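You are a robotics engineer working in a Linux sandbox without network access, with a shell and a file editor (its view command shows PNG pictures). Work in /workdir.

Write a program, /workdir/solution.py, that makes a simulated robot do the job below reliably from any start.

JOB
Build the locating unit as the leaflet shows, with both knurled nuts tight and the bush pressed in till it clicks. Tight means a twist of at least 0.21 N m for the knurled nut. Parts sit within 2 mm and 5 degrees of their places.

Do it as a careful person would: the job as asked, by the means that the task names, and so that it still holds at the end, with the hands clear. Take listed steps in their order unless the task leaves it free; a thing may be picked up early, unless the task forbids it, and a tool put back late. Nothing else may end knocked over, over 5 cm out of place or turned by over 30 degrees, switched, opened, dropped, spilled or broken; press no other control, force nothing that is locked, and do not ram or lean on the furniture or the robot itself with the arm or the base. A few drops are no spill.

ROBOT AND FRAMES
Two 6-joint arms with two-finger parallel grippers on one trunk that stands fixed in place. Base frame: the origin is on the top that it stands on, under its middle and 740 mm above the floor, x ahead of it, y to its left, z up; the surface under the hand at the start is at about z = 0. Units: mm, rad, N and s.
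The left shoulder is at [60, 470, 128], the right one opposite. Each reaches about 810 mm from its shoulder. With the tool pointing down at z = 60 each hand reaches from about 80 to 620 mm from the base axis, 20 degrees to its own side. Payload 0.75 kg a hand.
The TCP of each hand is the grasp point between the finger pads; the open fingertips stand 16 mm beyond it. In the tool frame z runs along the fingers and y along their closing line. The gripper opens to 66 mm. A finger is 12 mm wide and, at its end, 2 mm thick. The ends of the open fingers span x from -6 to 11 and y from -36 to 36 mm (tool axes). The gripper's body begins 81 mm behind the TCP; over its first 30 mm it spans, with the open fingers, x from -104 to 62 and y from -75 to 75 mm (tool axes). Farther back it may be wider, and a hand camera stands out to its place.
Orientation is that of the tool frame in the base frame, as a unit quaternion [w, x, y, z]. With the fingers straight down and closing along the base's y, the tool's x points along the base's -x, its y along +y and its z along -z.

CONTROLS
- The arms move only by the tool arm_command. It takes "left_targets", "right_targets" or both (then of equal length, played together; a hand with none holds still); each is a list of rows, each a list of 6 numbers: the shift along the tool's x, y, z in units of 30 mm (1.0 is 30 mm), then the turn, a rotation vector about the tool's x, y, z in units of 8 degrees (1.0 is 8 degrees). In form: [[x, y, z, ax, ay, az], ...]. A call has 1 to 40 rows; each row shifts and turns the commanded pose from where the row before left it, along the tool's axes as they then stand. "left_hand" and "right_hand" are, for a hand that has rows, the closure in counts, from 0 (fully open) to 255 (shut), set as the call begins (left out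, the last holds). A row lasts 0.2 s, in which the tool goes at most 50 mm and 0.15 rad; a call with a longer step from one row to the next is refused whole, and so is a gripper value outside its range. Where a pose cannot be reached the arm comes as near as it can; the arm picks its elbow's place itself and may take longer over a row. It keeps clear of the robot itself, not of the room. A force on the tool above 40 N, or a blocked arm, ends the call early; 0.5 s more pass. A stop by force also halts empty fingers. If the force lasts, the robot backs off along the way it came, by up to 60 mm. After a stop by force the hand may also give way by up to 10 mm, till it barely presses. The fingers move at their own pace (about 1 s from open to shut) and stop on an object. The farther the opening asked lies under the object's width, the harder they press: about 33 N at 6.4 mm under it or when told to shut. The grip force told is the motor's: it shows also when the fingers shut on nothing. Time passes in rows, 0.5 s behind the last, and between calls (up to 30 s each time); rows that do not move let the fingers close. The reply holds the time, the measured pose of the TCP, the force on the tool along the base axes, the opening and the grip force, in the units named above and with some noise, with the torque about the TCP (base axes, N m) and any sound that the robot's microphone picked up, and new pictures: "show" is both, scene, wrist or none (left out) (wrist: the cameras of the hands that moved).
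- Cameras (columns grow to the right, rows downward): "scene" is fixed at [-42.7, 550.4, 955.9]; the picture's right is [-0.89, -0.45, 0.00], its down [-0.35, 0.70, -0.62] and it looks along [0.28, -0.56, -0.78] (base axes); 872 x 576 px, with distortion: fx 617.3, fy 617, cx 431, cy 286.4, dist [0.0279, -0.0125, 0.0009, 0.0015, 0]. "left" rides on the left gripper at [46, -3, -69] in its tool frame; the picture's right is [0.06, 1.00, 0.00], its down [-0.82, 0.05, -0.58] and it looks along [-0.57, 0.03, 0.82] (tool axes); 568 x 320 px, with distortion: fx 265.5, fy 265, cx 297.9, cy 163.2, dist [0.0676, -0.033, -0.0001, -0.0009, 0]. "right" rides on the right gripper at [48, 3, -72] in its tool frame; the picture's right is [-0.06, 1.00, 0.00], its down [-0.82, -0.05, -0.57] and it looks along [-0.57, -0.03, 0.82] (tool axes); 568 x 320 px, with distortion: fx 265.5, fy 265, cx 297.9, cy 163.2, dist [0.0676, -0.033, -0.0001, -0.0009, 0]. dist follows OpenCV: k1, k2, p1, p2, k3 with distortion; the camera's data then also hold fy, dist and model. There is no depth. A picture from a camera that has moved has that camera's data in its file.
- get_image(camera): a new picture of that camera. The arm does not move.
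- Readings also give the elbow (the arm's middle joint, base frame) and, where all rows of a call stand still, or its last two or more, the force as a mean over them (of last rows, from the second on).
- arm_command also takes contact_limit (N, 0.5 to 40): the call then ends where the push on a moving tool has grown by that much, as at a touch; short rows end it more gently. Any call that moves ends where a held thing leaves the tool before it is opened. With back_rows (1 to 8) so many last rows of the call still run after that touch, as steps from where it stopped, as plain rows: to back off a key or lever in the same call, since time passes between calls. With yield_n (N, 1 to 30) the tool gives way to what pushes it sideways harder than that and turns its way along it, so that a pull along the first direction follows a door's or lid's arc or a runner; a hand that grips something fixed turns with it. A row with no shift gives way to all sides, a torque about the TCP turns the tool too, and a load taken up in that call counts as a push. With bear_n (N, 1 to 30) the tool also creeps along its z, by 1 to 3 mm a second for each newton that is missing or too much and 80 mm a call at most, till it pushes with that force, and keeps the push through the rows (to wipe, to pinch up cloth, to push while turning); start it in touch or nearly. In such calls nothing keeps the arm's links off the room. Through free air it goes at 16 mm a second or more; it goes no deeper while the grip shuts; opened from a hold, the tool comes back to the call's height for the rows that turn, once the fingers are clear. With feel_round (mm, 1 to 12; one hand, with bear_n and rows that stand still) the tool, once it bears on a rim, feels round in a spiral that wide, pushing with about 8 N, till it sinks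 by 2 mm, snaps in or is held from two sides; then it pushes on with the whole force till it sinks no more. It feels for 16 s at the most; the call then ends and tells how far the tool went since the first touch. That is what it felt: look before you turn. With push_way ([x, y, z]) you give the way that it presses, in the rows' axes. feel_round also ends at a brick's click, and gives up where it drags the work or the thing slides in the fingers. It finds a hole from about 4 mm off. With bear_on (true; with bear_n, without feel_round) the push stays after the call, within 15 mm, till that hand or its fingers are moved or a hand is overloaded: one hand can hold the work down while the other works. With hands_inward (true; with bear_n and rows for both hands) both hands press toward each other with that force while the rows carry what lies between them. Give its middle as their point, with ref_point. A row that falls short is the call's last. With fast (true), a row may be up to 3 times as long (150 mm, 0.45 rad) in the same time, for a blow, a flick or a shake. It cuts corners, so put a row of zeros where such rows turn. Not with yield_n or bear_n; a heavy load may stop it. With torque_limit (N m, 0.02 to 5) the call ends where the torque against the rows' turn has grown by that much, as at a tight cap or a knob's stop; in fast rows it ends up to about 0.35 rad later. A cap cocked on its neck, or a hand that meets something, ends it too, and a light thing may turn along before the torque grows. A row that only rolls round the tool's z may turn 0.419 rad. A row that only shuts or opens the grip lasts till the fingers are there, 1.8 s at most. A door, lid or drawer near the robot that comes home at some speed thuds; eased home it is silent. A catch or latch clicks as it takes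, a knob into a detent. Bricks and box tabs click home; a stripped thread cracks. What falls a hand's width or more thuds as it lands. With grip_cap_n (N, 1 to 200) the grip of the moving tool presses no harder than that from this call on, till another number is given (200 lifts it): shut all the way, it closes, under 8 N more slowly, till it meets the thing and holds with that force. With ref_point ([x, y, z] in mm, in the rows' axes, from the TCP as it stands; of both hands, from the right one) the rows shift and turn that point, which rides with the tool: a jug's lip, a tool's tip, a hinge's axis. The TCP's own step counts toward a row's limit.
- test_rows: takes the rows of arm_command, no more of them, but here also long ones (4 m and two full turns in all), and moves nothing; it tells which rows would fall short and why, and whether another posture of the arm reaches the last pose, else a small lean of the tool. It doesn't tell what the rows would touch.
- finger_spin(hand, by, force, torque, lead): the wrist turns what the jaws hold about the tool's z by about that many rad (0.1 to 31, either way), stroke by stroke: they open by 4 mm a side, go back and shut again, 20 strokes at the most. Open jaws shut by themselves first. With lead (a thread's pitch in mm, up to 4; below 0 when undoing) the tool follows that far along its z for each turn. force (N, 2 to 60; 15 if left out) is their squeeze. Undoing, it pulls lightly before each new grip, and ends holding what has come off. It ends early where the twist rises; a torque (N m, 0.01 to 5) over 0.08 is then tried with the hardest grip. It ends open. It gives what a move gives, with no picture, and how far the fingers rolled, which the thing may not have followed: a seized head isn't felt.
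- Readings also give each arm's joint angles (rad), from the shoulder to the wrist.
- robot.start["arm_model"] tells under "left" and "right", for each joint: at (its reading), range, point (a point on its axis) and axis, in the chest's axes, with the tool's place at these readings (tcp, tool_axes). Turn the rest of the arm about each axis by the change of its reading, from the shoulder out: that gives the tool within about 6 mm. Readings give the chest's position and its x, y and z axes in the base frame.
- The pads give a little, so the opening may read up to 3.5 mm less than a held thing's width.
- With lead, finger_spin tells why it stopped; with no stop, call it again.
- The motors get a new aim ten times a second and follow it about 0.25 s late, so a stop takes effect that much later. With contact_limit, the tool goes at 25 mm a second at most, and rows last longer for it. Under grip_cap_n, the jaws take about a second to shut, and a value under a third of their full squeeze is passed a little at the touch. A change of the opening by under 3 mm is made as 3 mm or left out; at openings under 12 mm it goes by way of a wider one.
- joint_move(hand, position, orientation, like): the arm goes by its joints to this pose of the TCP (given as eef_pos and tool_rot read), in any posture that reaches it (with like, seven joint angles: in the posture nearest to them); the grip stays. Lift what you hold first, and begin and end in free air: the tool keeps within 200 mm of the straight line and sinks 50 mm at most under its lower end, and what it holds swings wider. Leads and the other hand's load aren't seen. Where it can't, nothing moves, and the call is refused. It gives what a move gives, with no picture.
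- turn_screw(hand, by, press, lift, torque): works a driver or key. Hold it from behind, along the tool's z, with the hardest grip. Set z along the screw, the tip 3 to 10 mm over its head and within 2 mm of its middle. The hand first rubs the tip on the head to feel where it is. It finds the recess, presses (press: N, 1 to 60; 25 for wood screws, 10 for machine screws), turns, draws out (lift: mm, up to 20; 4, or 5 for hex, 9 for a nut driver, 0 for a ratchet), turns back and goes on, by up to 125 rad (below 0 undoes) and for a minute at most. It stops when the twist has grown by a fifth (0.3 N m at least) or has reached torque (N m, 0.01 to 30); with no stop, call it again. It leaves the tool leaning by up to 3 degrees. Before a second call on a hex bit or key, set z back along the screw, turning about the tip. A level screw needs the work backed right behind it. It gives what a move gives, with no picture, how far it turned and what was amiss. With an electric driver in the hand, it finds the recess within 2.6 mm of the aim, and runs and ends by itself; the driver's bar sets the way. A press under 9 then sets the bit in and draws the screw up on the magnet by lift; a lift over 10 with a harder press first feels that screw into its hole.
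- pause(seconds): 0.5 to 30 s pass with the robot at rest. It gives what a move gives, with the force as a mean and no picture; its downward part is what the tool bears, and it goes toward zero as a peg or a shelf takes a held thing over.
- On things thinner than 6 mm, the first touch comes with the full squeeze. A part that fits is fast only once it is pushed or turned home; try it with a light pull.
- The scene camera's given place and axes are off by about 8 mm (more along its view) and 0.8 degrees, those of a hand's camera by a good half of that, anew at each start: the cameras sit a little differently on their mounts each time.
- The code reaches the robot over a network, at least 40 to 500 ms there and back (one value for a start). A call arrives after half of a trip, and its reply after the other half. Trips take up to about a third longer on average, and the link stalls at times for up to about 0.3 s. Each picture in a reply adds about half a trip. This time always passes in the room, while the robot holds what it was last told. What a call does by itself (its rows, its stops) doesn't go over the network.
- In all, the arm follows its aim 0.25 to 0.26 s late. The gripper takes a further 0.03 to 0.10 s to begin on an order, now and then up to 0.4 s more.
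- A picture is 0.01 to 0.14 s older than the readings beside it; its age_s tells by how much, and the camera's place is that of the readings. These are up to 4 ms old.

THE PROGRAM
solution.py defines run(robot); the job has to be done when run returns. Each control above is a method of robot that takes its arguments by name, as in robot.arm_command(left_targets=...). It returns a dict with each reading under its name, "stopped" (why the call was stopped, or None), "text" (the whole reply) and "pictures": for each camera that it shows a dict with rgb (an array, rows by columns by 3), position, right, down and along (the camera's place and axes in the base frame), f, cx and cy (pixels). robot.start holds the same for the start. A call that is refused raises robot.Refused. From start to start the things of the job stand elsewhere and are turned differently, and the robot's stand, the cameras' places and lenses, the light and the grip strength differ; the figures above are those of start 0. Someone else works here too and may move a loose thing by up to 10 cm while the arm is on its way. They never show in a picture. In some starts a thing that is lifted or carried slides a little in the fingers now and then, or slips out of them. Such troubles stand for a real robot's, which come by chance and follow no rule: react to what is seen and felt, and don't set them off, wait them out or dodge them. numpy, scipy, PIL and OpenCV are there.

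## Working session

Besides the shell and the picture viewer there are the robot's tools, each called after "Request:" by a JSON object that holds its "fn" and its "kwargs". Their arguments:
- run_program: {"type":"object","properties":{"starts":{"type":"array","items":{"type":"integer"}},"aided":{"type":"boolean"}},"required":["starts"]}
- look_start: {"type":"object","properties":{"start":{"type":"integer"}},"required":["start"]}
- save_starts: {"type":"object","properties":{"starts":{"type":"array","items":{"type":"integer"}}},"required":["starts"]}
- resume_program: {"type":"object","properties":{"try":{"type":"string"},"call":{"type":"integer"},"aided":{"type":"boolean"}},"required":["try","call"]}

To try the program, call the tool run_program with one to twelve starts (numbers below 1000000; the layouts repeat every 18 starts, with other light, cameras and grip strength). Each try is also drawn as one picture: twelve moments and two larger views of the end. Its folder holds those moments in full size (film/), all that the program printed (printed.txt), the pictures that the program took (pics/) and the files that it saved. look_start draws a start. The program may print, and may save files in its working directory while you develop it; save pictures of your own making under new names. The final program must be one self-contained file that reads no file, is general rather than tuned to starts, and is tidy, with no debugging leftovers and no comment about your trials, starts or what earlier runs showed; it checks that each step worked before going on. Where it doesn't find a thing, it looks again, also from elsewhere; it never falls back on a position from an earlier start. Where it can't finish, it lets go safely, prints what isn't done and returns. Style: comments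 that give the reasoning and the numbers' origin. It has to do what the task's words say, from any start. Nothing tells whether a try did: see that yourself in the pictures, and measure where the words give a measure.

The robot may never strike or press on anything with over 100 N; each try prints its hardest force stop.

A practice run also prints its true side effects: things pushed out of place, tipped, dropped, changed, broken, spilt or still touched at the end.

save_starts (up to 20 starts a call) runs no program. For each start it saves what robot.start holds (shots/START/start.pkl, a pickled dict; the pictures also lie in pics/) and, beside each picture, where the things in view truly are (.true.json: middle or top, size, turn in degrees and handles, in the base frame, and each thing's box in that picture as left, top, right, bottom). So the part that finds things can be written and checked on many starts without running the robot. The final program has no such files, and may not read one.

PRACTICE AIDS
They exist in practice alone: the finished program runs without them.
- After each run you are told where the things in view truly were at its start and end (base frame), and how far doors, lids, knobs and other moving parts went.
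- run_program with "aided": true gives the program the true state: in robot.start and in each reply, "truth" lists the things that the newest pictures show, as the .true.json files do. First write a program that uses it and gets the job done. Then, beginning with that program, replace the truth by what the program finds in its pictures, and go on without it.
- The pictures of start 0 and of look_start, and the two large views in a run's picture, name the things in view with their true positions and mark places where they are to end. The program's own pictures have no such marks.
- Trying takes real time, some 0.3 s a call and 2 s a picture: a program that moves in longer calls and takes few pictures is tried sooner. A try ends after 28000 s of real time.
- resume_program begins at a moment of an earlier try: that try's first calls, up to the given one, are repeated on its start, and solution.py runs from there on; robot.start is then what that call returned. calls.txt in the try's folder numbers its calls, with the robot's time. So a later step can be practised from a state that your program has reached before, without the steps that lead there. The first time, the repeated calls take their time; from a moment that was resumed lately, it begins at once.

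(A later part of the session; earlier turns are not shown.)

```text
[424] ZOO FAIL bush call limit of the harness [([197.0, 65.0, 16.0], 4.0, 129, [-5.0, 37.0])]
[424] STOPPED call limit of the harness
[428] cpu 402 s

start 12: the program ran to its end; ended at 1700 s after 396 calls; force stops 0; side effects: none; picture: runs/026_start12/film.png
truly, at the start (base frame, mm): riser block middle [151.0, 67.0, 15.0], turned 171.0 degrees; blue shim middle [460.0, 380.0, 23.0], turned -105.0 degrees; red shim middle [316.0, 420.0, 22.0], turned -105.0 degrees; pin retainer middle [105.0, 252.0, 7.0], turned 36.0 degrees; dowel middle [309.0, -153.0, 38.0], turned 110.0 degrees; thick washer middle [372.0, -327.0, 36.0], turned 110.0 degrees; dowel middle [330.0, -209.0, 38.0], turned 110.0 degrees; thick washer middle [301.0, -352.0, 36.0], turned 110.0 degrees; rest ring middle [431.0, -23.0, 6.0], turned -112.0 degrees; bullet nose pin middle [507.0, -243.0, 37.0], turned 125.0 degrees; knurled nut middle [235.0, -169.0, 32.0], turned 110.0 degrees; knurled nut middle [257.0, -230.0, 32.0], turned 110.0 degrees; pin bush middle [279.0, -291.0, 31.0], turned 110.0 degrees; parts board middle [300.0, -246.0, 19.0], turned -70.0 degrees; leaflet middle [602.0, 79.0, 133.0], turned -96.0 degrees; green shim middle [388.0, 400.0, 22.0], turned -105.0 degrees
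truly, at the end (base frame, mm): riser block middle [356.0, 234.0, 15.0], turned 89.0 degrees; blue shim middle [460.0, 380.0, 23.0], turned -105.0 degrees; red shim middle [316.0, 420.0, 22.0], turned -105.0 degrees; pin retainer middle [231.0, 233.0, 7.0], turned 90.0 degrees; dowel middle [309.0, -153.0, 38.0], turned 110.0 degrees; thick washer middle [372.0, -327.0, 36.0], turned 110.0 degrees; dowel middle [330.0, -209.0, 38.0], turned 110.0 degrees; thick washer middle [301.0, -352.0, 36.0], turned 110.0 degrees; rest ring middle [359.0, -132.0, 17.0], turned -123.0 degrees; bullet nose pin middle [202.0, 12.0, 11.0], turned -139.0 degrees; knurled nut middle [235.0, -169.0, 32.0], turned 110.0 degrees; knurled nut middle [257.0, -230.0, 32.0], turned 110.0 degrees; pin bush middle [205.0, 59.0, 13.0], turned 3.0 degrees; green shim middle [388.0, 400.0, 22.0], turned -105.0 degrees; shim rest middle [388.0, 400.0, 10.0], turned -105.0 degrees
] prepared at 334 s []
[75] FORCED DROP bush row 13 of 34 at [312.2, -128.6, 163.3] [([301.0, -230.0, 31.0], -29.0, 0, [22.0, 39.0])]
[75] bush: the right arm was stopped: forced drop
[91] ZOO OK bush calls 28 dropped [([340.0, 47.0, 119.0], -169.0, 1, [110.0, 128.0])]
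[111] FORCED DROP retainer row 6 of 33 at [139.6, 217.3, 158.6] [([104.0, 256.0, 7.0], 43.0, 0, [0.0, 14.0])]
[111] retainer: the left arm was stopped: forced drop
[126] ZOO OK retainer calls 29 dropped [([340.0, 51.0, 128.0], 90.0, 1, [120.0, 136.0])]
[143] FORCED DROP riser row 3 of 24 at [198.6, 113.0, 140.6] [([168.0, 82.0, 15.0], 173.0, 0, [0.0, 30.0])]
[143] riser: the left arm was stopped: forced drop
[157] ZOO OK riser calls 25 dropped [([340.0, 50.0, 135.0], 90.0, 1, [119.0, 151.0])]
[172] ZOO OK bush calls 9 NOT dropped [([341.0, 47.0, 117.0], -130.0, 1, [109.0, 126.0])]
[191] FORCED DROP ring row 17 of 40 at [355.9, -50.8, 151.6] [([359.0, -132.0, 17.0], -123.0, 90, [-1.0, 35.0])]
[191] ring: the right arm was stopped: forced drop
[197] ring: no hand can take it as it seems to lie
[201] ring: no hand can take it as it seems to lie
[205] ring: no hand can take it as it seems to lie
[209] ring: no hand can take it as it seems to lie
[215] ring: no hand can take it as it seems to lie
[219] ring: no hand can take it as it seems to lie
[223] ring: no hand can take it as it seems to lie
[227] ring: no hand can take it as it seems to lie
[231] ring: no hand can take it as it seems to lie
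[235] ring: no hand can take it as it seems to lie
[241] ring: it is not where it was
[247] ring: it is not where it was
[253] ring: no hand can take it as it seems to lie
[257] ring: no hand can take it as it seems to lie
[261] ring: no hand can take it as it seems to lie
[261] ZOO FAIL ring the ring could not be fitted [([359.0, -132.0, 17.0], -123.0, 90, [-1.0, 35.0])]
[274] FORCED DROP pin row 3 of 23 at [463.3, -96.2, 131.6] [([462.0, -159.0, 12.0], 113.0, 90, [-4.0, 27.0])]
[274] pin: the right arm was stopped: forced drop
[323] ZOO OK pin calls 60 dropped [([342.0, 50.0, 158.0], 66.0, 1, [121.0, 196.0])]
[340] FORCED DROP bush row 3 of 14 at [292.0, 71.0, 108.3] [([270.0, 83.0, 9.0], -136.0, 0, [0.0, 17.0])]
[340] bush: the left arm was stopped: forced drop
[354] bush: the left arm was stopped: stopped in row 5 (left hand): the held thing left the tool; the commanded pose is now the measured one
[387] ZOO OK bush calls 59 dropped [([337.0, 53.0, 117.0], -166.0, 1, [109.0, 126.0])]
[396] cpu 432 s

start 13: the program ran to its end; ended at 881 s after 281 calls; force stops 0; side effects: none; picture: runs/026_start13/film.png
truly, at the start (base frame, mm): riser block middle [254.0, -111.0, 15.0], turned -71.0 degrees; blue shim middle [313.0, 308.0, 23.0], turned -84.0 degrees; red shim middle [164.0, 292.0, 22.0], turned -84.0 degrees; pin retainer middle [418.0, 113.0, 7.0], turned 113.0 degrees; dowel middle [425.0, -243.0, 38.0], turned 90.0 degrees; thick washer middle [426.0, -428.0, 36.0], turned 90.0 degrees; dowel middle [425.0, -303.0, 38.0], turned 90.0 degrees; thick washer middle [351.0, -428.0, 36.0], turned 90.0 degrees; rest ring middle [548.0, -342.0, 6.0], turned 135.0 degrees; bullet nose pin middle [171.0, -232.0, 37.0], turned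 -140.0 degrees; knurled nut middle [350.0, -233.0, 32.0], turned 90.0 degrees; knurled nut middle [350.0, -298.0, 32.0], turned 90.0 degrees; pin bush middle [351.0, -363.0, 31.0], turned 90.0 degrees; parts board middle [385.0, -328.0, 19.0], turned -90.0 degrees; green shim middle [239.0, 300.0, 22.0], turned -84.0 degrees; shim rest middle [239.0, 300.0, 10.0], turned -84.0 degrees
truly, at the end (base frame, mm): 
[59] prepared at 288 s []
[71] FORCED DROP bush row 3 of 19 at [387.3, -259.8, 121.5] [([378.0, -302.0, 31.0], 106.0, 0, [22.0, 39.0])]
[71] bush: the right arm was stopped: forced drop
[85] ZOO OK bush calls 26 dropped [([339.0, -50.0, 119.0], 165.0, 1, [110.0, 128.0])]
[103] FORCED DROP retainer row 13 of 30 at [348.1, 11.4, 163.1] [([524.0, 135.0, 7.0], 95.0, 180, [0.0, 14.0])]
[103] retainer: the left arm was stopped: forced drop
[117] ZOO OK retainer calls 26 dropped [([340.0, -47.0, 120.0], 90.0, 179, [111.0, 128.0])]
[135] FORCED DROP riser row 5 of 18 at [283.0, -109.4, 169.4] [([254.0, -111.0, 15.0], -71.0, 0, [0.0, 30.0])]
[135] riser: the right arm was stopped: forced drop
[149] ZOO OK riser calls 26 dropped [([254.0, -111.0, 15.0], -71.0, 0, [0.0, 30.0])]
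[166] FORCED DROP bush row 2 of 22 at [431.6, -51.0, 87.2] [([458.0, -59.0, 9.0], -165.0, 0, [0.0, 17.0])]
[166] bush: the right arm was stopped: forced drop
[180] ZOO OK bush calls 25 dropped [([458.0, -59.0, 9.0], -165.0, 0, [0.0, 17.0])]
[197] FORCED DROP ring row 7 of 15 at [383.2, -160.7, 157.6] [([548.0, -342.0, 6.0], 135.0, 0, [0.0, 12.0])]
[197] ring: the right arm was stopped: forced drop
[211] ZOO OK ring calls 25 dropped [([548.0, -342.0, 6.0], 135.0, 0, [0.0, 12.0])]
[228] FORCED DROP pin row 9 of 24 at [273.5, -94.9, 166.8] [([171.0, -232.0, 37.0], -140.0, 0, [0.0, 74.0])]
[228] pin: the right arm was stopped: forced drop
[242] ZOO OK pin calls 25 dropped [([171.0, -232.0, 37.0], -140.0, 0, [0.0, 74.0])]
[258] FORCED DROP bush row 11 of 22 at [380.2, -44.9, 116.0] [([458.0, -59.0, 9.0], -165.0, 0, [0.0, 17.0])]
[258] bush: the right arm was stopped: forced drop
[272] ZOO OK bush calls 25 dropped [([458.0, -59.0, 9.0], -165.0, 0, [0.0, 17.0])]
[281] cpu 72 s

start 14: the program ran to its end; ended at 1477 s after 281 calls; force stops 0; side effects: none; picture: runs/026_start14/film.png
truly, at the start (base frame, mm): riser block middle [303.0, 258.0, 15.0], turned -172.0 degrees; blue shim middle [374.0, 411.0, 23.0], turned -118.0 degrees; red shim middle [241.0, 481.0, 22.0], turned -118.0 degrees; pin retainer middle [377.0, 27.0, 7.0], turned 73.0 degrees; dowel middle [378.0, -157.0, 38.0], turned 86.0 degrees; thick washer middle [364.0, -342.0, 36.0], turned 86.0 degrees; dowel middle [373.0, -217.0, 38.0], turned 86.0 degrees; thick washer middle [289.0, -336.0, 36.0], turned 86.0 degrees; rest ring middle [125.0, -186.0, 6.0], turned -59.0 degrees; bullet nose pin middle [175.0, -72.0, 37.0], turned -133.0 degrees; knurled nut middle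 [304.0, -142.0, 32.0], turned 86.0 degrees; knurled nut middle [299.0, -207.0, 32.0], turned 86.0 degrees; pin bush middle [294.0, -271.0, 31.0], turned 86.0 degrees; parts board middle [331.0, -239.0, 19.0], turned -94.0 degrees; leaflet middle [533.0, 68.0, 133.0], turned -91.0 degrees; green shim middle [307.0, 446.0, 22.0], turned -118.0 degrees
truly, at the end (base frame, mm): riser block middle [155.0, 236.0, 15.0], turned 90.0 degrees; blue shim middle [374.0, 411.0, 23.0], turned -118.0 degrees; red shim middle [241.0, 481.0, 22.0], turned -118.0 degrees; pin retainer middle [556.0, 383.0, 7.0], turned 150.0 degrees; dowel middle [378.0, -157.0, 38.0], turned 86.0 degrees; thick washer middle [364.0, -342.0, 36.0], turned 86.0 degrees; dowel middle [373.0, -217.0, 38.0], turned 86.0 degrees; rest ring middle [353.0, 35.0, 6.0], turned 87.0 degrees; bullet nose pin middle [132.0, 43.0, 11.0], turned 59.0 degrees; knurled nut middle [304.0, -142.0, 32.0], turned 86.0 degrees; knurled nut middle [299.0, -207.0, 32.0], turned 86.0 degrees; pin bush middle [322.0, -67.0, 9.0], turned -57.0 degrees; green shim middle [307.0, 446.0, 22.0], turned -118.0 degrees; shim rest middle [307.0, 446.0, 10.0], turned -118.0 degrees; calculator middle [570.0, 520.0, 10.0], turned -78.0 degrees
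[52] prepared at 266 s []
[64] FORCED DROP bush row 10 of 30 at [308.6, -77.8, 131.8] [([322.0, -67.0, 9.0], -57.0, 180, [0.0, 17.0])]
[64] bush: the right arm was stopped: forced drop
[69] bush: no hand can take it as it seems to lie
[73] bush: no hand can take it as it seems to lie
[81] bush: no hand can take it as it seems to lie
[85] bush: no hand can take it as it seems to lie
[89] bush: no hand can take it as it seems to lie
[95] bush: no hand can take it as it seems to lie
[99] bush: no hand can take it as it seems to lie
[103] bush: no hand can take it as it seems to lie
[107] bush: no hand can take it as it seems to lie
[111] bush: no hand can take it as it seems to lie
[115] bush: no hand can take it as it seems to lie
[125] bush: no hand can take it as it seems to lie
[129] bush: no hand can take it as it seems to lie
[133] bush: no hand can take it as it seems to lie
[140] bush: it is upside down
[140] ZOO FAIL bush the bush could not be fitted [([322.0, -67.0, 9.0], -57.0, 180, [0.0, 17.0])]
[154] FORCED DROP retainer row 4 of 13 at [339.1, 27.8, 86.8] [([351.0, 28.0, 7.0], 76.0, 0, [0.0, 14.0])]
[154] retainer: the left arm was stopped: forced drop
[168] ZOO OK retainer calls 26 dropped [([240.0, 53.0, 126.0], 90.0, 1, [118.0, 134.0])]
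[186] FORCED DROP riser row 7 of 24 at [250.6, 237.0, 128.7] [([248.0, 238.0, 15.0], 159.0, 0, [0.0, 30.0])]
[186] riser: the left arm was stopped: forced drop
[202] ZOO OK riser calls 27 dropped [([241.0, 50.0, 138.0], 90.0, 1, [123.0, 154.0])]
[220] FORCED DROP ring row 11 of 33 at [192.1, -78.8, 164.0] [([170.0, -103.0, 6.0], -103.0, 0, [0.0, 12.0])]
[220] ring: the right arm was stopped: forced drop
[234] ZOO OK ring calls 26 dropped [([240.0, 49.0, 120.0], 117.0, 1, [113.0, 126.0])]
[251] FORCED DROP pin row 12 of 24 at [230.7, 5.3, 192.6] [([205.0, -197.0, 12.0], 174.0, 90, [-5.0, 28.0])]
[251] pin: the right arm was stopped: forced drop
[273] ZOO OK pin calls 33 dropped [([242.0, 49.0, 159.0], -168.0, 1, [122.0, 196.0])]
[281] cpu 611 s

start 15: the program ran to its end; ended at 1717 s after 370 calls; force stops 0; side effects: none; picture: runs/026_start15/film.png
truly, at the start (base frame, mm): riser block middle [219.0, 96.0, 15.0], turned -165.0 degrees; blue shim middle [496.0, 458.0, 23.0], turned -82.0 degrees; red shim middle [347.0, 437.0, 22.0], turned -82.0 degrees; pin retainer middle [234.0, 250.0, 7.0], turned -77.0 degrees; dowel middle [386.0, -145.0, 38.0], turned 80.0 degrees; thick washer middle [355.0, -327.0, 36.0], turned 80.0 degrees; dowel middle [376.0, -204.0, 38.0], turned 80.0 degrees; thick washer middle [281.0, -315.0, 36.0], turned 80.0 degrees; rest ring middle [622.0, -138.0, 6.0], turned 96.0 degrees; bullet nose pin middle [166.0, -9.0, 37.0], turned -4.0 degrees; knurled nut middle [314.0, -123.0, 32.0], turned 80.0 degrees; knurled nut middle [303.0, -187.0, 32.0], turned 80.0 degrees; pin bush middle [292.0, -251.0, 31.0], turned 80.0 degrees; parts board middle [333.0, -222.0, 19.0], turned -100.0 degrees; leaflet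 middle [538.0, 154.0, 133.0], turned -88.0 degrees; green shim middle [422.0, 447.0, 22.0], turned -82.0 degrees
truly, at the end (base frame, mm): riser block middle [470.0, 634.0, 15.0], turned 90.0 degrees; blue shim middle [496.0, 458.0, 23.0], turned -82.0 degrees; red shim middle [347.0, 437.0, 22.0], turned -82.0 degrees; pin retainer middle [344.0, 235.0, 7.0], turned 90.0 degrees; dowel middle [386.0, -146.0, 38.0], turned 79.0 degrees; thick washer middle [355.0, -327.0, 36.0], turned 80.0 degrees; dowel middle [376.0, -204.0, 38.0], turned 80.0 degrees; thick washer middle [281.0, -315.0, 36.0], turned 80.0 degrees; rest ring middle [216.0, 62.0, 6.0], turned 164.0 degrees; bullet nose pin middle [215.0, -36.0, 11.0], turned -140.0 degrees; knurled nut middle [325.0, -109.0, 32.0], turned 73.0 degrees; knurled nut middle [304.0, -188.0, 32.0], turned 79.0 degrees; pin bush middle [219.0, 162.0, 9.0], turned 55.0 degrees; green shim middle [422.0, 447.0, 22.0], turned -82.0 degrees; shim rest middle [422.0, 447.0, 10.0], turned -82.0 degrees
[56] prepared at 283 s []
[67] FORCED DROP bush row 11 of 33 at [297.8, -125.9, 166.5] [([316.0, -151.0, 35.0], -97.0, 76, [14.0, 56.0])]
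[67] bush: the right arm was stopped: forced drop
[80] bush: the fingers have not closed on it
[96] ZOO OK bush calls 40 dropped [([341.0, 47.0, 119.0], 44.0, 1, [110.0, 128.0])]
[114] FORCED DROP retainer row 4 of 18 at [237.6, 222.7, 119.1] [([240.0, 246.0, 7.0], -81.0, 0, [0.0, 14.0])]
[114] retainer: the left arm was stopped: forced drop
[128] ZOO OK retainer calls 26 dropped [([340.0, 50.0, 126.0], 90.0, 1, [119.0, 134.0])]
[145] FORCED DROP riser row 5 of 22 at [231.2, 128.5, 147.5] [([208.0, 149.0, 15.0], 126.0, 0, [0.0, 30.0])]
[145] riser: the left arm was stopped: forced drop
[159] ZOO OK riser calls 25 dropped [([341.0, 50.0, 137.0], 90.0, 1, [121.0, 153.0])]
[177] FORCED DROP bush row 8 of 23 at [228.3, -29.0, 127.7] [([226.0, -24.0, 9.0], 75.0, 0, [0.0, 17.0])]
[177] bush: the left arm was stopped: forced drop
[191] ZOO OK bush calls 26 dropped [([341.0, 50.0, 119.0], 76.0, 0, [110.0, 127.0])]
[210] FORCED DROP ring row 9 of 40 at [614.5, -138.7, 130.6] [([620.0, -138.0, 6.0], 93.0, 0, [0.0, 12.0])]
[210] ring: the right arm was stopped: forced drop
[224] ZOO OK ring calls 27 dropped [([339.0, 51.0, 122.0], 133.0, 0, [115.0, 128.0])]
[242] FORCED DROP pin row 7 of 21 at [261.2, -0.3, 141.6] [([249.0, 29.0, 12.0], -8.0, 90, [-2.0, 25.0])]
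[242] pin: the left arm was stopped: forced drop
[330] ZOO OK pin calls 100 dropped [([338.0, 51.0, 158.0], 52.0, 1, [121.0, 195.0])]
[347] FORCED DROP bush row 4 of 16 at [271.5, 102.1, 108.4] [([256.0, 135.0, 9.0], 75.0, 0, [0.0, 17.0])]
[347] bush: the left arm was stopped: forced drop
[361] ZOO OK bush calls 26 dropped [([340.0, 50.0, 119.0], 55.0, 1, [111.0, 128.0])]
[370] cpu 479 s

start 16: the program ran to its end; ended at 1067 s after 425 calls; force stops 0; side effects: none; picture: runs/026_start16/film.png
truly, at the start (base frame, mm): riser block middle [176.0, 230.0, 15.0], turned -149.0 degrees; blue shim middle [441.0, 451.0, 23.0], turned -106.0 degrees; red shim middle [297.0, 494.0, 22.0], turned -106.0 degrees; pin retainer middle [392.0, 148.0, 7.0], turned -74.0 degrees; dowel middle [312.0, -105.0, 38.0], turned 82.0 degrees; thick washer middle [287.0, -288.0, 36.0], turned 82.0 degrees; dowel middle [304.0, -164.0, 38.0], turned 82.0 degrees; thick washer middle [213.0, -278.0, 36.0], turned 82.0 degrees; rest ring middle [220.0, -408.0, 6.0], turned 168.0 degrees; bullet nose pin middle [248.0, -10.0, 37.0], turned 156.0 degrees; knurled nut middle [239.0, -84.0, 32.0], turned 82.0 degrees; knurled nut middle [230.0, -149.0, 32.0], turned 82.0 degrees; pin bush middle [222.0, -213.0, 31.0], turned 82.0 degrees; parts board middle [261.0, -183.0, 19.0], turned -98.0 degrees; leaflet middle [571.0, 62.0, 133.0], turned -96.0 degrees; green shim middle [369.0, 472.0, 22.0], turned -106.0 degrees
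truly, at the end (base frame, mm): 
[68] prepared at 348 s []
[79] FORCED DROP bush row 12 of 36 at [246.7, -66.0, 167.5] [([255.0, -133.0, 31.0], -15.0, 180, [22.0, 39.0])]
[79] bush: the right arm was stopped: forced drop
[112] ZOO OK bush calls 44 dropped [([286.0, 101.0, 118.0], 135.0, 1, [109.0, 127.0])]
[130] FORCED DROP retainer row 2 of 10 at [304.2, 182.7, 128.9] [([400.0, 166.0, 7.0], -99.0, 180, [0.0, 14.0])]
[130] retainer: the left arm was stopped: forced drop
[144] retainer: the left arm was stopped: stopped in row 5 (left hand): the held thing left the tool; the commanded pose is now the measured one
[158] ZOO OK retainer calls 39 dropped [([288.0, 101.0, 123.0], 90.0, 179, [115.0, 131.0])]
[175] FORCED DROP riser row 9 of 20 at [212.8, 217.9, 145.6] [([176.0, 230.0, 15.0], -149.0, 0, [0.0, 30.0])]
[175] riser: the left arm was stopped: forced drop
[189] riser: the left arm was stopped: stopped in row 6 (left hand): the held thing left the tool; the commanded pose is now the measured one
[203] ZOO OK riser calls 39 dropped [([176.0, 230.0, 15.0], -149.0, 0, [0.0, 30.0])]
[224] FORCED DROP bush row 7 of 27 at [165.9, 158.8, 119.5] [([156.0, 113.0, 12.0], -73.0, 77, [-9.0, 33.0])]
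[224] bush: the left arm was stopped: forced drop
[255] ZOO OK bush calls 45 dropped [([156.0, 113.0, 12.0], -73.0, 77, [-9.0, 33.0])]
[337] FORCED DROP ring row 2 of 40 at [225.3, -403.3, 125.3] [([221.0, -406.0, 6.0], 167.0, 0, [0.0, 12.0])]
[337] ring: the right arm was stopped: forced drop
[403] ZOO OK ring calls 141 dropped [([221.0, -406.0, 6.0], 167.0, 0, [0.0, 12.0])]
[421] FORCED DROP pin row 4 of 17 at [252.7, 21.5, 133.3] [([248.0, -10.0, 37.0], 156.0, 0, [0.0, 74.0])]
[421] pin: the left arm was stopped: forced drop
[424] ZOO FAIL pin call limit of the harness [([248.0, -10.0, 37.0], 156.0, 0, [0.0, 74.0])]
[424] STOPPED call limit of the harness
[425] cpu 126 s

start 17: the program ran to its end; ended at 1553 s after 395 calls; force stops 1, the hardest at 50 N; side effects: none; picture: runs/026_start17/film.png
truly, at the start (base frame, mm): riser block middle [329.0, 252.0, 15.0], turned 108.0 degrees; blue shim middle [369.0, 438.0, 23.0], turned -77.0 degrees; red shim middle [223.0, 404.0, 22.0], turned -77.0 degrees; pin retainer middle [468.0, 87.0, 7.0], turned -52.0 degrees; dowel middle [458.0, -157.0, 38.0], turned 91.0 degrees; thick washer middle [461.0, -342.0, 36.0], turned 91.0 degrees; dowel middle [459.0, -217.0, 38.0], turned 91.0 degrees; thick washer middle [386.0, -343.0, 36.0], turned 91.0 degrees; rest ring middle [197.0, -47.0, 6.0], turned 1.0 degrees; bullet nose pin middle [165.0, -96.0, 37.0], turned -43.0 degrees; knurled nut middle [383.0, -148.0, 32.0], turned 91.0 degrees; knurled nut middle [384.0, -213.0, 32.0], turned 91.0 degrees; pin bush middle [385.0, -278.0, 31.0], turned 91.0 degrees; parts board middle [420.0, -243.0, 19.0], turned -89.0 degrees; leaflet middle [646.0, 33.0, 133.0], turned -93.0 degrees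; green shim middle [296.0, 421.0, 22.0], turned -77.0 degrees
truly, at the end (base frame, mm): riser block middle [435.0, 260.0, 15.0], turned 90.0 degrees; blue shim middle [369.0, 438.0, 23.0], turned -77.0 degrees; red shim middle [223.0, 404.0, 22.0], turned -77.0 degrees; pin retainer middle [185.0, 211.0, 7.0], turned -90.0 degrees; dowel middle [458.0, -157.0, 38.0], turned 91.0 degrees; thick washer middle [461.0, -342.0, 36.0], turned 91.0 degrees; dowel middle [459.0, -217.0, 38.0], turned 91.0 degrees; thick washer middle [386.0, -343.0, 36.0], turned 91.0 degrees; rest ring middle [255.0, 101.0, 6.0], turned -99.0 degrees; bullet nose pin middle [210.0, 59.0, 37.0], turned -158.0 degrees; knurled nut middle [383.0, -148.0, 32.0], turned 91.0 degrees; knurled nut middle [384.0, -213.0, 32.0], turned 91.0 degrees; pin bush middle [224.0, 74.0, 12.0], turned -125.0 degrees; green shim middle [296.0, 421.0, 22.0], turned -77.0 degrees; shim rest middle [296.0, 421.0, 10.0], turned -77.0 degrees
closed on it
[78] bush: the fingers have not closed on it
[79] bush: the right arm was stopped: stopped in row 1 (right hand): the force on the tool passed its limit at 50 N (the readings are from after the stop); the commanded pose is now the measured one
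[109] ZOO OK bush calls 66 dropped [([340.0, 50.0, 119.0], 4.0, 1, [110.0, 128.0])]
[126] FORCED DROP retainer row 13 of 27 at [391.3, 107.5, 148.6] [([434.0, 111.0, 7.0], -98.0, 0, [0.0, 14.0])]
[126] retainer: the left arm was stopped: forced drop
[140] ZOO OK retainer calls 25 dropped [([339.0, 50.0, 127.0], -90.0, 0, [120.0, 134.0])]
[157] FORCED DROP riser row 5 of 20 at [298.8, 200.3, 158.1] [([287.0, 232.0, 15.0], 90.0, 0, [0.0, 30.0])]
[157] riser: the left arm was stopped: forced drop
[171] ZOO OK riser calls 25 dropped [([340.0, 51.0, 137.0], 90.0, 1, [121.0, 153.0])]
[190] FORCED DROP bush row 15 of 34 at [252.7, 54.5, 95.2] [([244.0, 34.0, 13.0], -78.0, 76, [-7.0, 32.0])]
[190] bush: the left arm was stopped: forced drop
[205] ZOO OK bush calls 28 dropped [([341.0, 50.0, 117.0], 111.0, 3, [108.0, 126.0])]
[224] FORCED DROP ring row 7 of 17 at [222.2, 14.9, 124.3] [([214.0, -10.0, 6.0], 5.0, 0, [0.0, 12.0])]
[224] ring: the left arm was stopped: forced drop
[238] ZOO OK ring calls 26 dropped [([340.0, 52.0, 119.0], 15.0, 0, [113.0, 125.0])]
[256] FORCED DROP pin row 13 of 27 at [309.1, 21.9, 165.6] [([291.0, -151.0, 12.0], -7.0, 90, [-5.0, 28.0])]
[256] pin: the right arm was stopped: forced drop
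[274] ZOO OK pin calls 30 dropped [([340.0, 51.0, 159.0], 172.0, 1, [122.0, 196.0])]
[283] bush: no hand can take it as it seems to lie
[289] bush: no hand can take it as it seems to lie
[293] bush: no hand can take it as it seems to lie
[299] bush: no hand can take it as it seems to lie
[312] bush: no hand can take it as it seems to lie
[318] bush: no hand can take it as it seems to lie
[331] bush: no hand can take it as it seems to lie
[344] bush: no hand can take it as it seems to lie
[350] bush: no hand can take it as it seems to lie
[356] bush: no hand can take it as it seems to lie
[362] bush: no hand can take it as it seems to lie
[368] bush: no hand can take it as it seems to lie
[374] bush: no hand can take it as it seems to lie
[380] bush: no hand can take it as it seems to lie
[386] bush: no hand can take it as it seems to lie
[392] bush: no hand can take it as it seems to lie
[392] ZOO FAIL bush the bush could not be fitted [([224.0, 74.0, 12.0], -125.0, 77, [-7.0, 31.0])]
[395] cpu 411 s
```

```bash
cd /workdir
f(){ awk -v a=$2 -v b=$3 '{n=substr($1,2)+0; if(n>=a&&n<=b)print}' runs/026_start$1/verbose.txt | cut -c1-150 | head -${4:-14}; echo ---; }
f 6 271 300; f 12 191 210; f 14 64 90; f 17 274 300; f 17 55 110 24; f 11 62 116 24; f 8 244 366; f 10 227 321; f 15 242 330 20
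```

```text
[271 989s] FORCED DROP pin row 4 of 20 at [415.2, -17.6, 142.0] [([463.0, -2.0, 12.0], -56.0, 90, [-1.0, 24.0])]
[271 989s] pin: the right arm was stopped: forced drop
[276 1008s]     missed nut [ 320. -168.   22.] q 0.49 seen 1.00 credit 2
[276 1008s]     missed nut [ 317. -103.   22.] q 0.28 seen 1.00 credit 2
[276 1008s]     found pin [459.  -2.   0.] up 0.0 aslant False q 0.66 r 0.79 c 1.00 seen 1.00 d 401
[277 1023s] pin: no hand can take it as it seems to lie
[281 1045s]     missed dowel [ 392. -109.    5.] q 0.44 seen 0.74 credit 2
[281 1045s]     missed dowel [ 396. -169.    5.] q 0.36 seen 0.75 credit 2
[281 1045s]     missed nut [ 317. -103.   22.] q 0.27 seen 1.00 credit 1
[286 1104s]     found pin [460.   1.  -0.] up 0.0 aslant False q 0.76 r 0.64 c 1.00 seen 1.00 d 309
[287 1119s] pin: no hand can take it as it seems to lie
[291 1142s]     missed dowel [ 393. -109.    5.] q 0.45 seen 0.74 credit 1
[291 1142s]     missed dowel [ 396. -169.    5.] q 0.48 seen 0.66 credit 1
[291 1142s]     missed nut [ 317. -103.   22.] q 0.31 seen 1.00 credit 0
---
[191 690s] FORCED DROP ring row 17 of 40 at [355.9, -50.8, 151.6] [([359.0, -132.0, 17.0], -123.0, 90, [-1.0, 35.0])]
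[191 690s] ring: the right arm was stopped: forced drop
[196 707s]     found ring [ 364. -132.   -0.] up 0.0 aslant False q 0.70 r 0.70 c 0.96 seen 0.77 d 335
[197 715s] ring: no hand can take it as it seems to lie
[200 723s]     missed dowel [ 336. -209.    5.] q 0.58 seen 0.60 credit 2
[200 723s]     found ring [ 365. -131.   -0.] up 0.0 aslant False q 0.79 r 0.79 c 0.87 seen 0.93 d 307
[201 731s] ring: no hand can take it as it seems to lie
[204 739s]     found ring [ 365. -132.   -0.] up 0.0 aslant False q 0.78 r 0.78 c 0.83 seen 0.93 d 308
[205 747s] ring: no hand can take it as it seems to lie
[208 754s]     found ring [ 365. -132.    0.] up 0.0 aslant False q 0.78 r 0.78 c 0.88 seen 0.93 d 309
[209 763s] ring: no hand can take it as it seems to lie
---
[64 296s] FORCED DROP bush row 10 of 30 at [308.6, -77.8, 131.8] [([322.0, -67.0, 9.0], -57.0, 180, [0.0, 17.0])]
[64 296s] bush: the right arm was stopped: forced drop
[68 303s]     found bush [328. -67.  -0.] up -1.0 aslant False q 0.81 r 0.79 c 1.00 seen 1.00 d 235
[69 311s] bush: no hand can take it as it seems to lie
[72 346s]     found bush [329. -67.  -0.] up -1.0 aslant False q 0.79 r 0.77 c 1.00 seen 1.00 d 228
[73 354s] bush: no hand can take it as it seems to lie
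[76 389s]     found bush [327. -70.  -0.] up 1.0 aslant False q 0.69 r 0.67 c 1.00 seen 1.00 d 226
[77 396s]     missed bush [327. -70.  -0.] q 0.47 seen 1.00 credit 0
[78 398s]     found bush [331. -68.  -0.] up 1.0 aslant False q 0.67 r 0.66 c 1.00 seen 1.00 d 228
[79 403s]     missed bush [331. -68.  -0.] q 0.58 seen 1.00 credit 0
[80 409s]     found bush [329. -66.   0.] up -1.0 aslant False q 0.82 r 0.86 c 1.00 seen 1.00 d 232
[81 418s] bush: no hand can take it as it seems to lie
[84 451s]     found bush [329. -67.  -0.] up -1.0 aslant False q 0.75 r 0.78 c 1.00 seen 1.00 d 228
[85 458s] bush: no hand can take it as it seems to lie
---
[274 964s] ZOO OK pin calls 30 dropped [([340.0, 51.0, 159.0], 172.0, 1, [122.0, 196.0])]
[279 978s] == checkpoint bush
[282 997s]     found bush [224.  74.   0.] up 0.2 aslant False q 0.66 r 0.66 c 0.81 seen 0.92 d 209
[283 1003s] bush: no hand can take it as it seems to lie
[288 1022s]     found bush [224.  74.  -0.] up 0.2 aslant False q 0.77 r 0.80 c 0.70 seen 0.93 d 224
[289 1029s] bush: no hand can take it as it seems to lie
[292 1035s]     found bush [224.  74.   0.] up 0.2 aslant False q 0.66 r 0.67 c 0.77 seen 0.82 d 232
[293 1042s] bush: no hand can take it as it seems to lie
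[298 1061s]     found bush [224.  74.  -0.] up 0.2 aslant False q 0.77 r 0.78 c 0.73 seen 0.93 d 221
[299 1068s] bush: no hand can take it as it seems to lie
---
[55 234s] FORCED DROP bush row 21 of 40 at [399.1, -103.1, 114.5] [([346.0, -56.0, 9.0], -93.0, 180, [0.0, 17.0])]
[55 234s] bush: the right arm was stopped: forced drop
[59 242s]     found bush [347. -57.  -0.] up -1.0 aslant False q 0.80 r 0.75 c 1.00 seen 0.90 d 221
[60 248s]   bush: right arm, lean -50, cost 18.2, shift 0.0 by way of the top
[67 295s] bush: the fingers have not closed on it
[70 306s]     found bush [348. -58.  -0.] up -1.0 aslant False q 0.75 r 0.78 c 1.00 seen 0.96 d 231
[71 313s]   bush: right arm, lean -50, cost 18.5, shift 0.0 by way of the top
[78 360s] bush: the fingers have not closed on it
[79 361s]    !! arm_command stopped in row 1 (right hand): the force on the tool passed its limit at 50 N (the readings are from after the stop); the 
[79 361s] bush: the right arm was stopped: stopped in row 1 (right hand): the force on the tool passed its limit at 50 N (the readings are from after 
[83 372s]     found bush [368. -93.  -0.] up -1.0 aslant False q 0.76 r 0.73 c 1.00 seen 1.00 d 223
[84 378s]   bush: right arm, lean -50, cost 18.2, shift 0.0 by way of the top
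[99 454s]     found bush [209. 135.  -0.] up 0.2 aslant False q 0.88 r 0.89 c 0.89 seen 1.00 d 222
[100 460s]   bush: left arm, lean -60, cost 4.5, shift 0.0 
[109 485s] ZOO OK bush calls 66 dropped [([340.0, 50.0, 119.0], 4.0, 1, [110.0, 128.0])]
---
[62 303s] FORCED DROP bush row 6 of 34 at [340.8, -163.3, 120.8] [([373.0, -175.0, 31.0], -155.0, 180, [22.0, 39.0])]
[62 303s] bush: the right arm was stopped: forced drop
[66 311s]     found bush [ 373. -180.   22.] up -1.0 aslant False q 0.83 r 0.88 c 0.96 seen 0.84 d 212
[67 319s]   bush: right arm, lean -55, cost 15.7, shift 0.0 by way of the top
[74 339s]    !! arm_command stopped in row 10 (right hand): the held thing left the tool; the commanded pose is now the measured one stopped in row 10
[74 339s] bush: the right arm was stopped: stopped in row 10 (right hand): the held thing left the tool; the commanded pose is now the measured one
[78 349s]     missed nut [ 318. -173.   22.] q 0.26 seen 1.00 credit 2
[78 349s]     found bush [ 373. -179.   22.] up -1.0 aslant False q 0.86 r 0.87 c 0.97 seen 0.86 d 212
[79 356s]     missed nut [ 318. -173.   22.] q 0.13 seen 0.86 credit 1
[79 356s]   bush: right arm, lean -55, cost 15.6, shift 0.0 by way of the top
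[86 377s]    !! arm_command stopped in row 9 (right hand): the held thing left the tool; the commanded pose is now the measured one stopped in row 9 (
[86 377s] bush: the right arm was stopped: stopped in row 9 (right hand): the held thing left the tool; the commanded pose is now the measured one
[90 388s]     missed nut [ 318. -173.   22.] q 0.28 seen 1.00 credit 0
[90 388s]     found bush [ 372. -179.   21.] up -1.0 aslant False q 0.79 r 0.83 c 1.00 seen 0.73 d 214
[91 396s]   bush: right arm, lean 65, cost 13.7, shift 0.0 by way of the top
[106 446s]     found bush [ 182. -118.   -0.] up 0.2 aslant False q 0.81 r 0.80 c 0.89 seen 1.00 d 217
[107 453s]   bush: right arm, lean -55, cost 4.8, shift 0.0 
[116 481s] ZOO OK bush calls 66 dropped [([292.0, 49.0, 120.0], -150.0, 1, [111.0, 129.0])]
---
[244 848s] FORCED DROP pin row 4 of 23 at [377.9, -198.2, 191.2] [([384.0, -158.0, 12.0], 112.0, 90, [-5.0, 28.0])]
[244 848s] pin: the right arm was stopped: forced drop
[286 1282s]     found pin [ 379. -163.   -0.] up 0.0 aslant False q 0.71 r 0.62 c 0.99 seen 0.92 d 407
[287 1297s]     missed pin [ 379. -163.   -0.] q 0.45 seen 1.00 credit 0
[366 2155s] ZOO FAIL pin a pin was not found [([384.0, -158.0, 12.0], 112.0, 90, [-5.0, 28.0])]
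[366 2155s] == checkpoint bush
[366 2155s]   bush: right arm, lean 0, cost 0.5, shift 0.0 
---
[227 790s] FORCED DROP pin row 2 of 40 at [414.3, -246.9, 116.8] [([303.0, -198.0, 12.0], -178.0, 90, [-3.0, 26.0])]
[227 790s] pin: the right arm was stopped: forced drop
[278 1399s]     found pin [489. 177.  -0.] up 0.0 aslant False q 0.69 r 0.52 c 1.00 seen 0.40 d 474
[280 1416s]     missed pin [489. 177.  -0.] q 0.12 seen 0.80 credit 0
[320 1841s]     found pin [ 303. -204.   -0.] up 0.0 aslant False q 0.70 r 0.52 c 1.00 seen 0.78 d 337
[321 1857s]     missed pin [ 303. -204.   -0.] q 0.37 seen 0.93 credit 0
[321 1857s] ZOO FAIL pin a pin was not found [([303.0, -198.0, 12.0], -178.0, 90, [-3.0, 26.0])]
---
[242 800s] FORCED DROP pin row 7 of 21 at [261.2, -0.3, 141.6] [([249.0, 29.0, 12.0], -8.0, 90, [-2.0, 25.0])]
[242 800s] pin: the left arm was stopped: forced drop
[253 900s]     found pin [239.  20.   0.] up 0.0 aslant False q 0.72 r 0.66 c 1.00 seen 1.00 d 453
[254 915s]     missed pin [239.  20.   0.] q 0.28 seen 1.00 credit 0
[301 1474s]     found pin [241.  27.   0.] up 0.0 aslant False q 0.68 r 0.72 c 0.97 seen 1.00 d 390
[303 1496s]   pin: right arm, lean 90, cost 9.9, shift 0.0 by way of the top
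[320 1574s]     found pin [161. -90.   0.] up 0.0 aslant False q 0.78 r 0.72 c 1.00 seen 0.63 d 269
[321 1588s]   pin: right arm, lean -65, cost 5.1, shift 0.0 
[330 1612s] ZOO OK pin calls 100 dropped [([338.0, 51.0, 158.0], 52.0, 1, [121.0, 195.0])]
---
```

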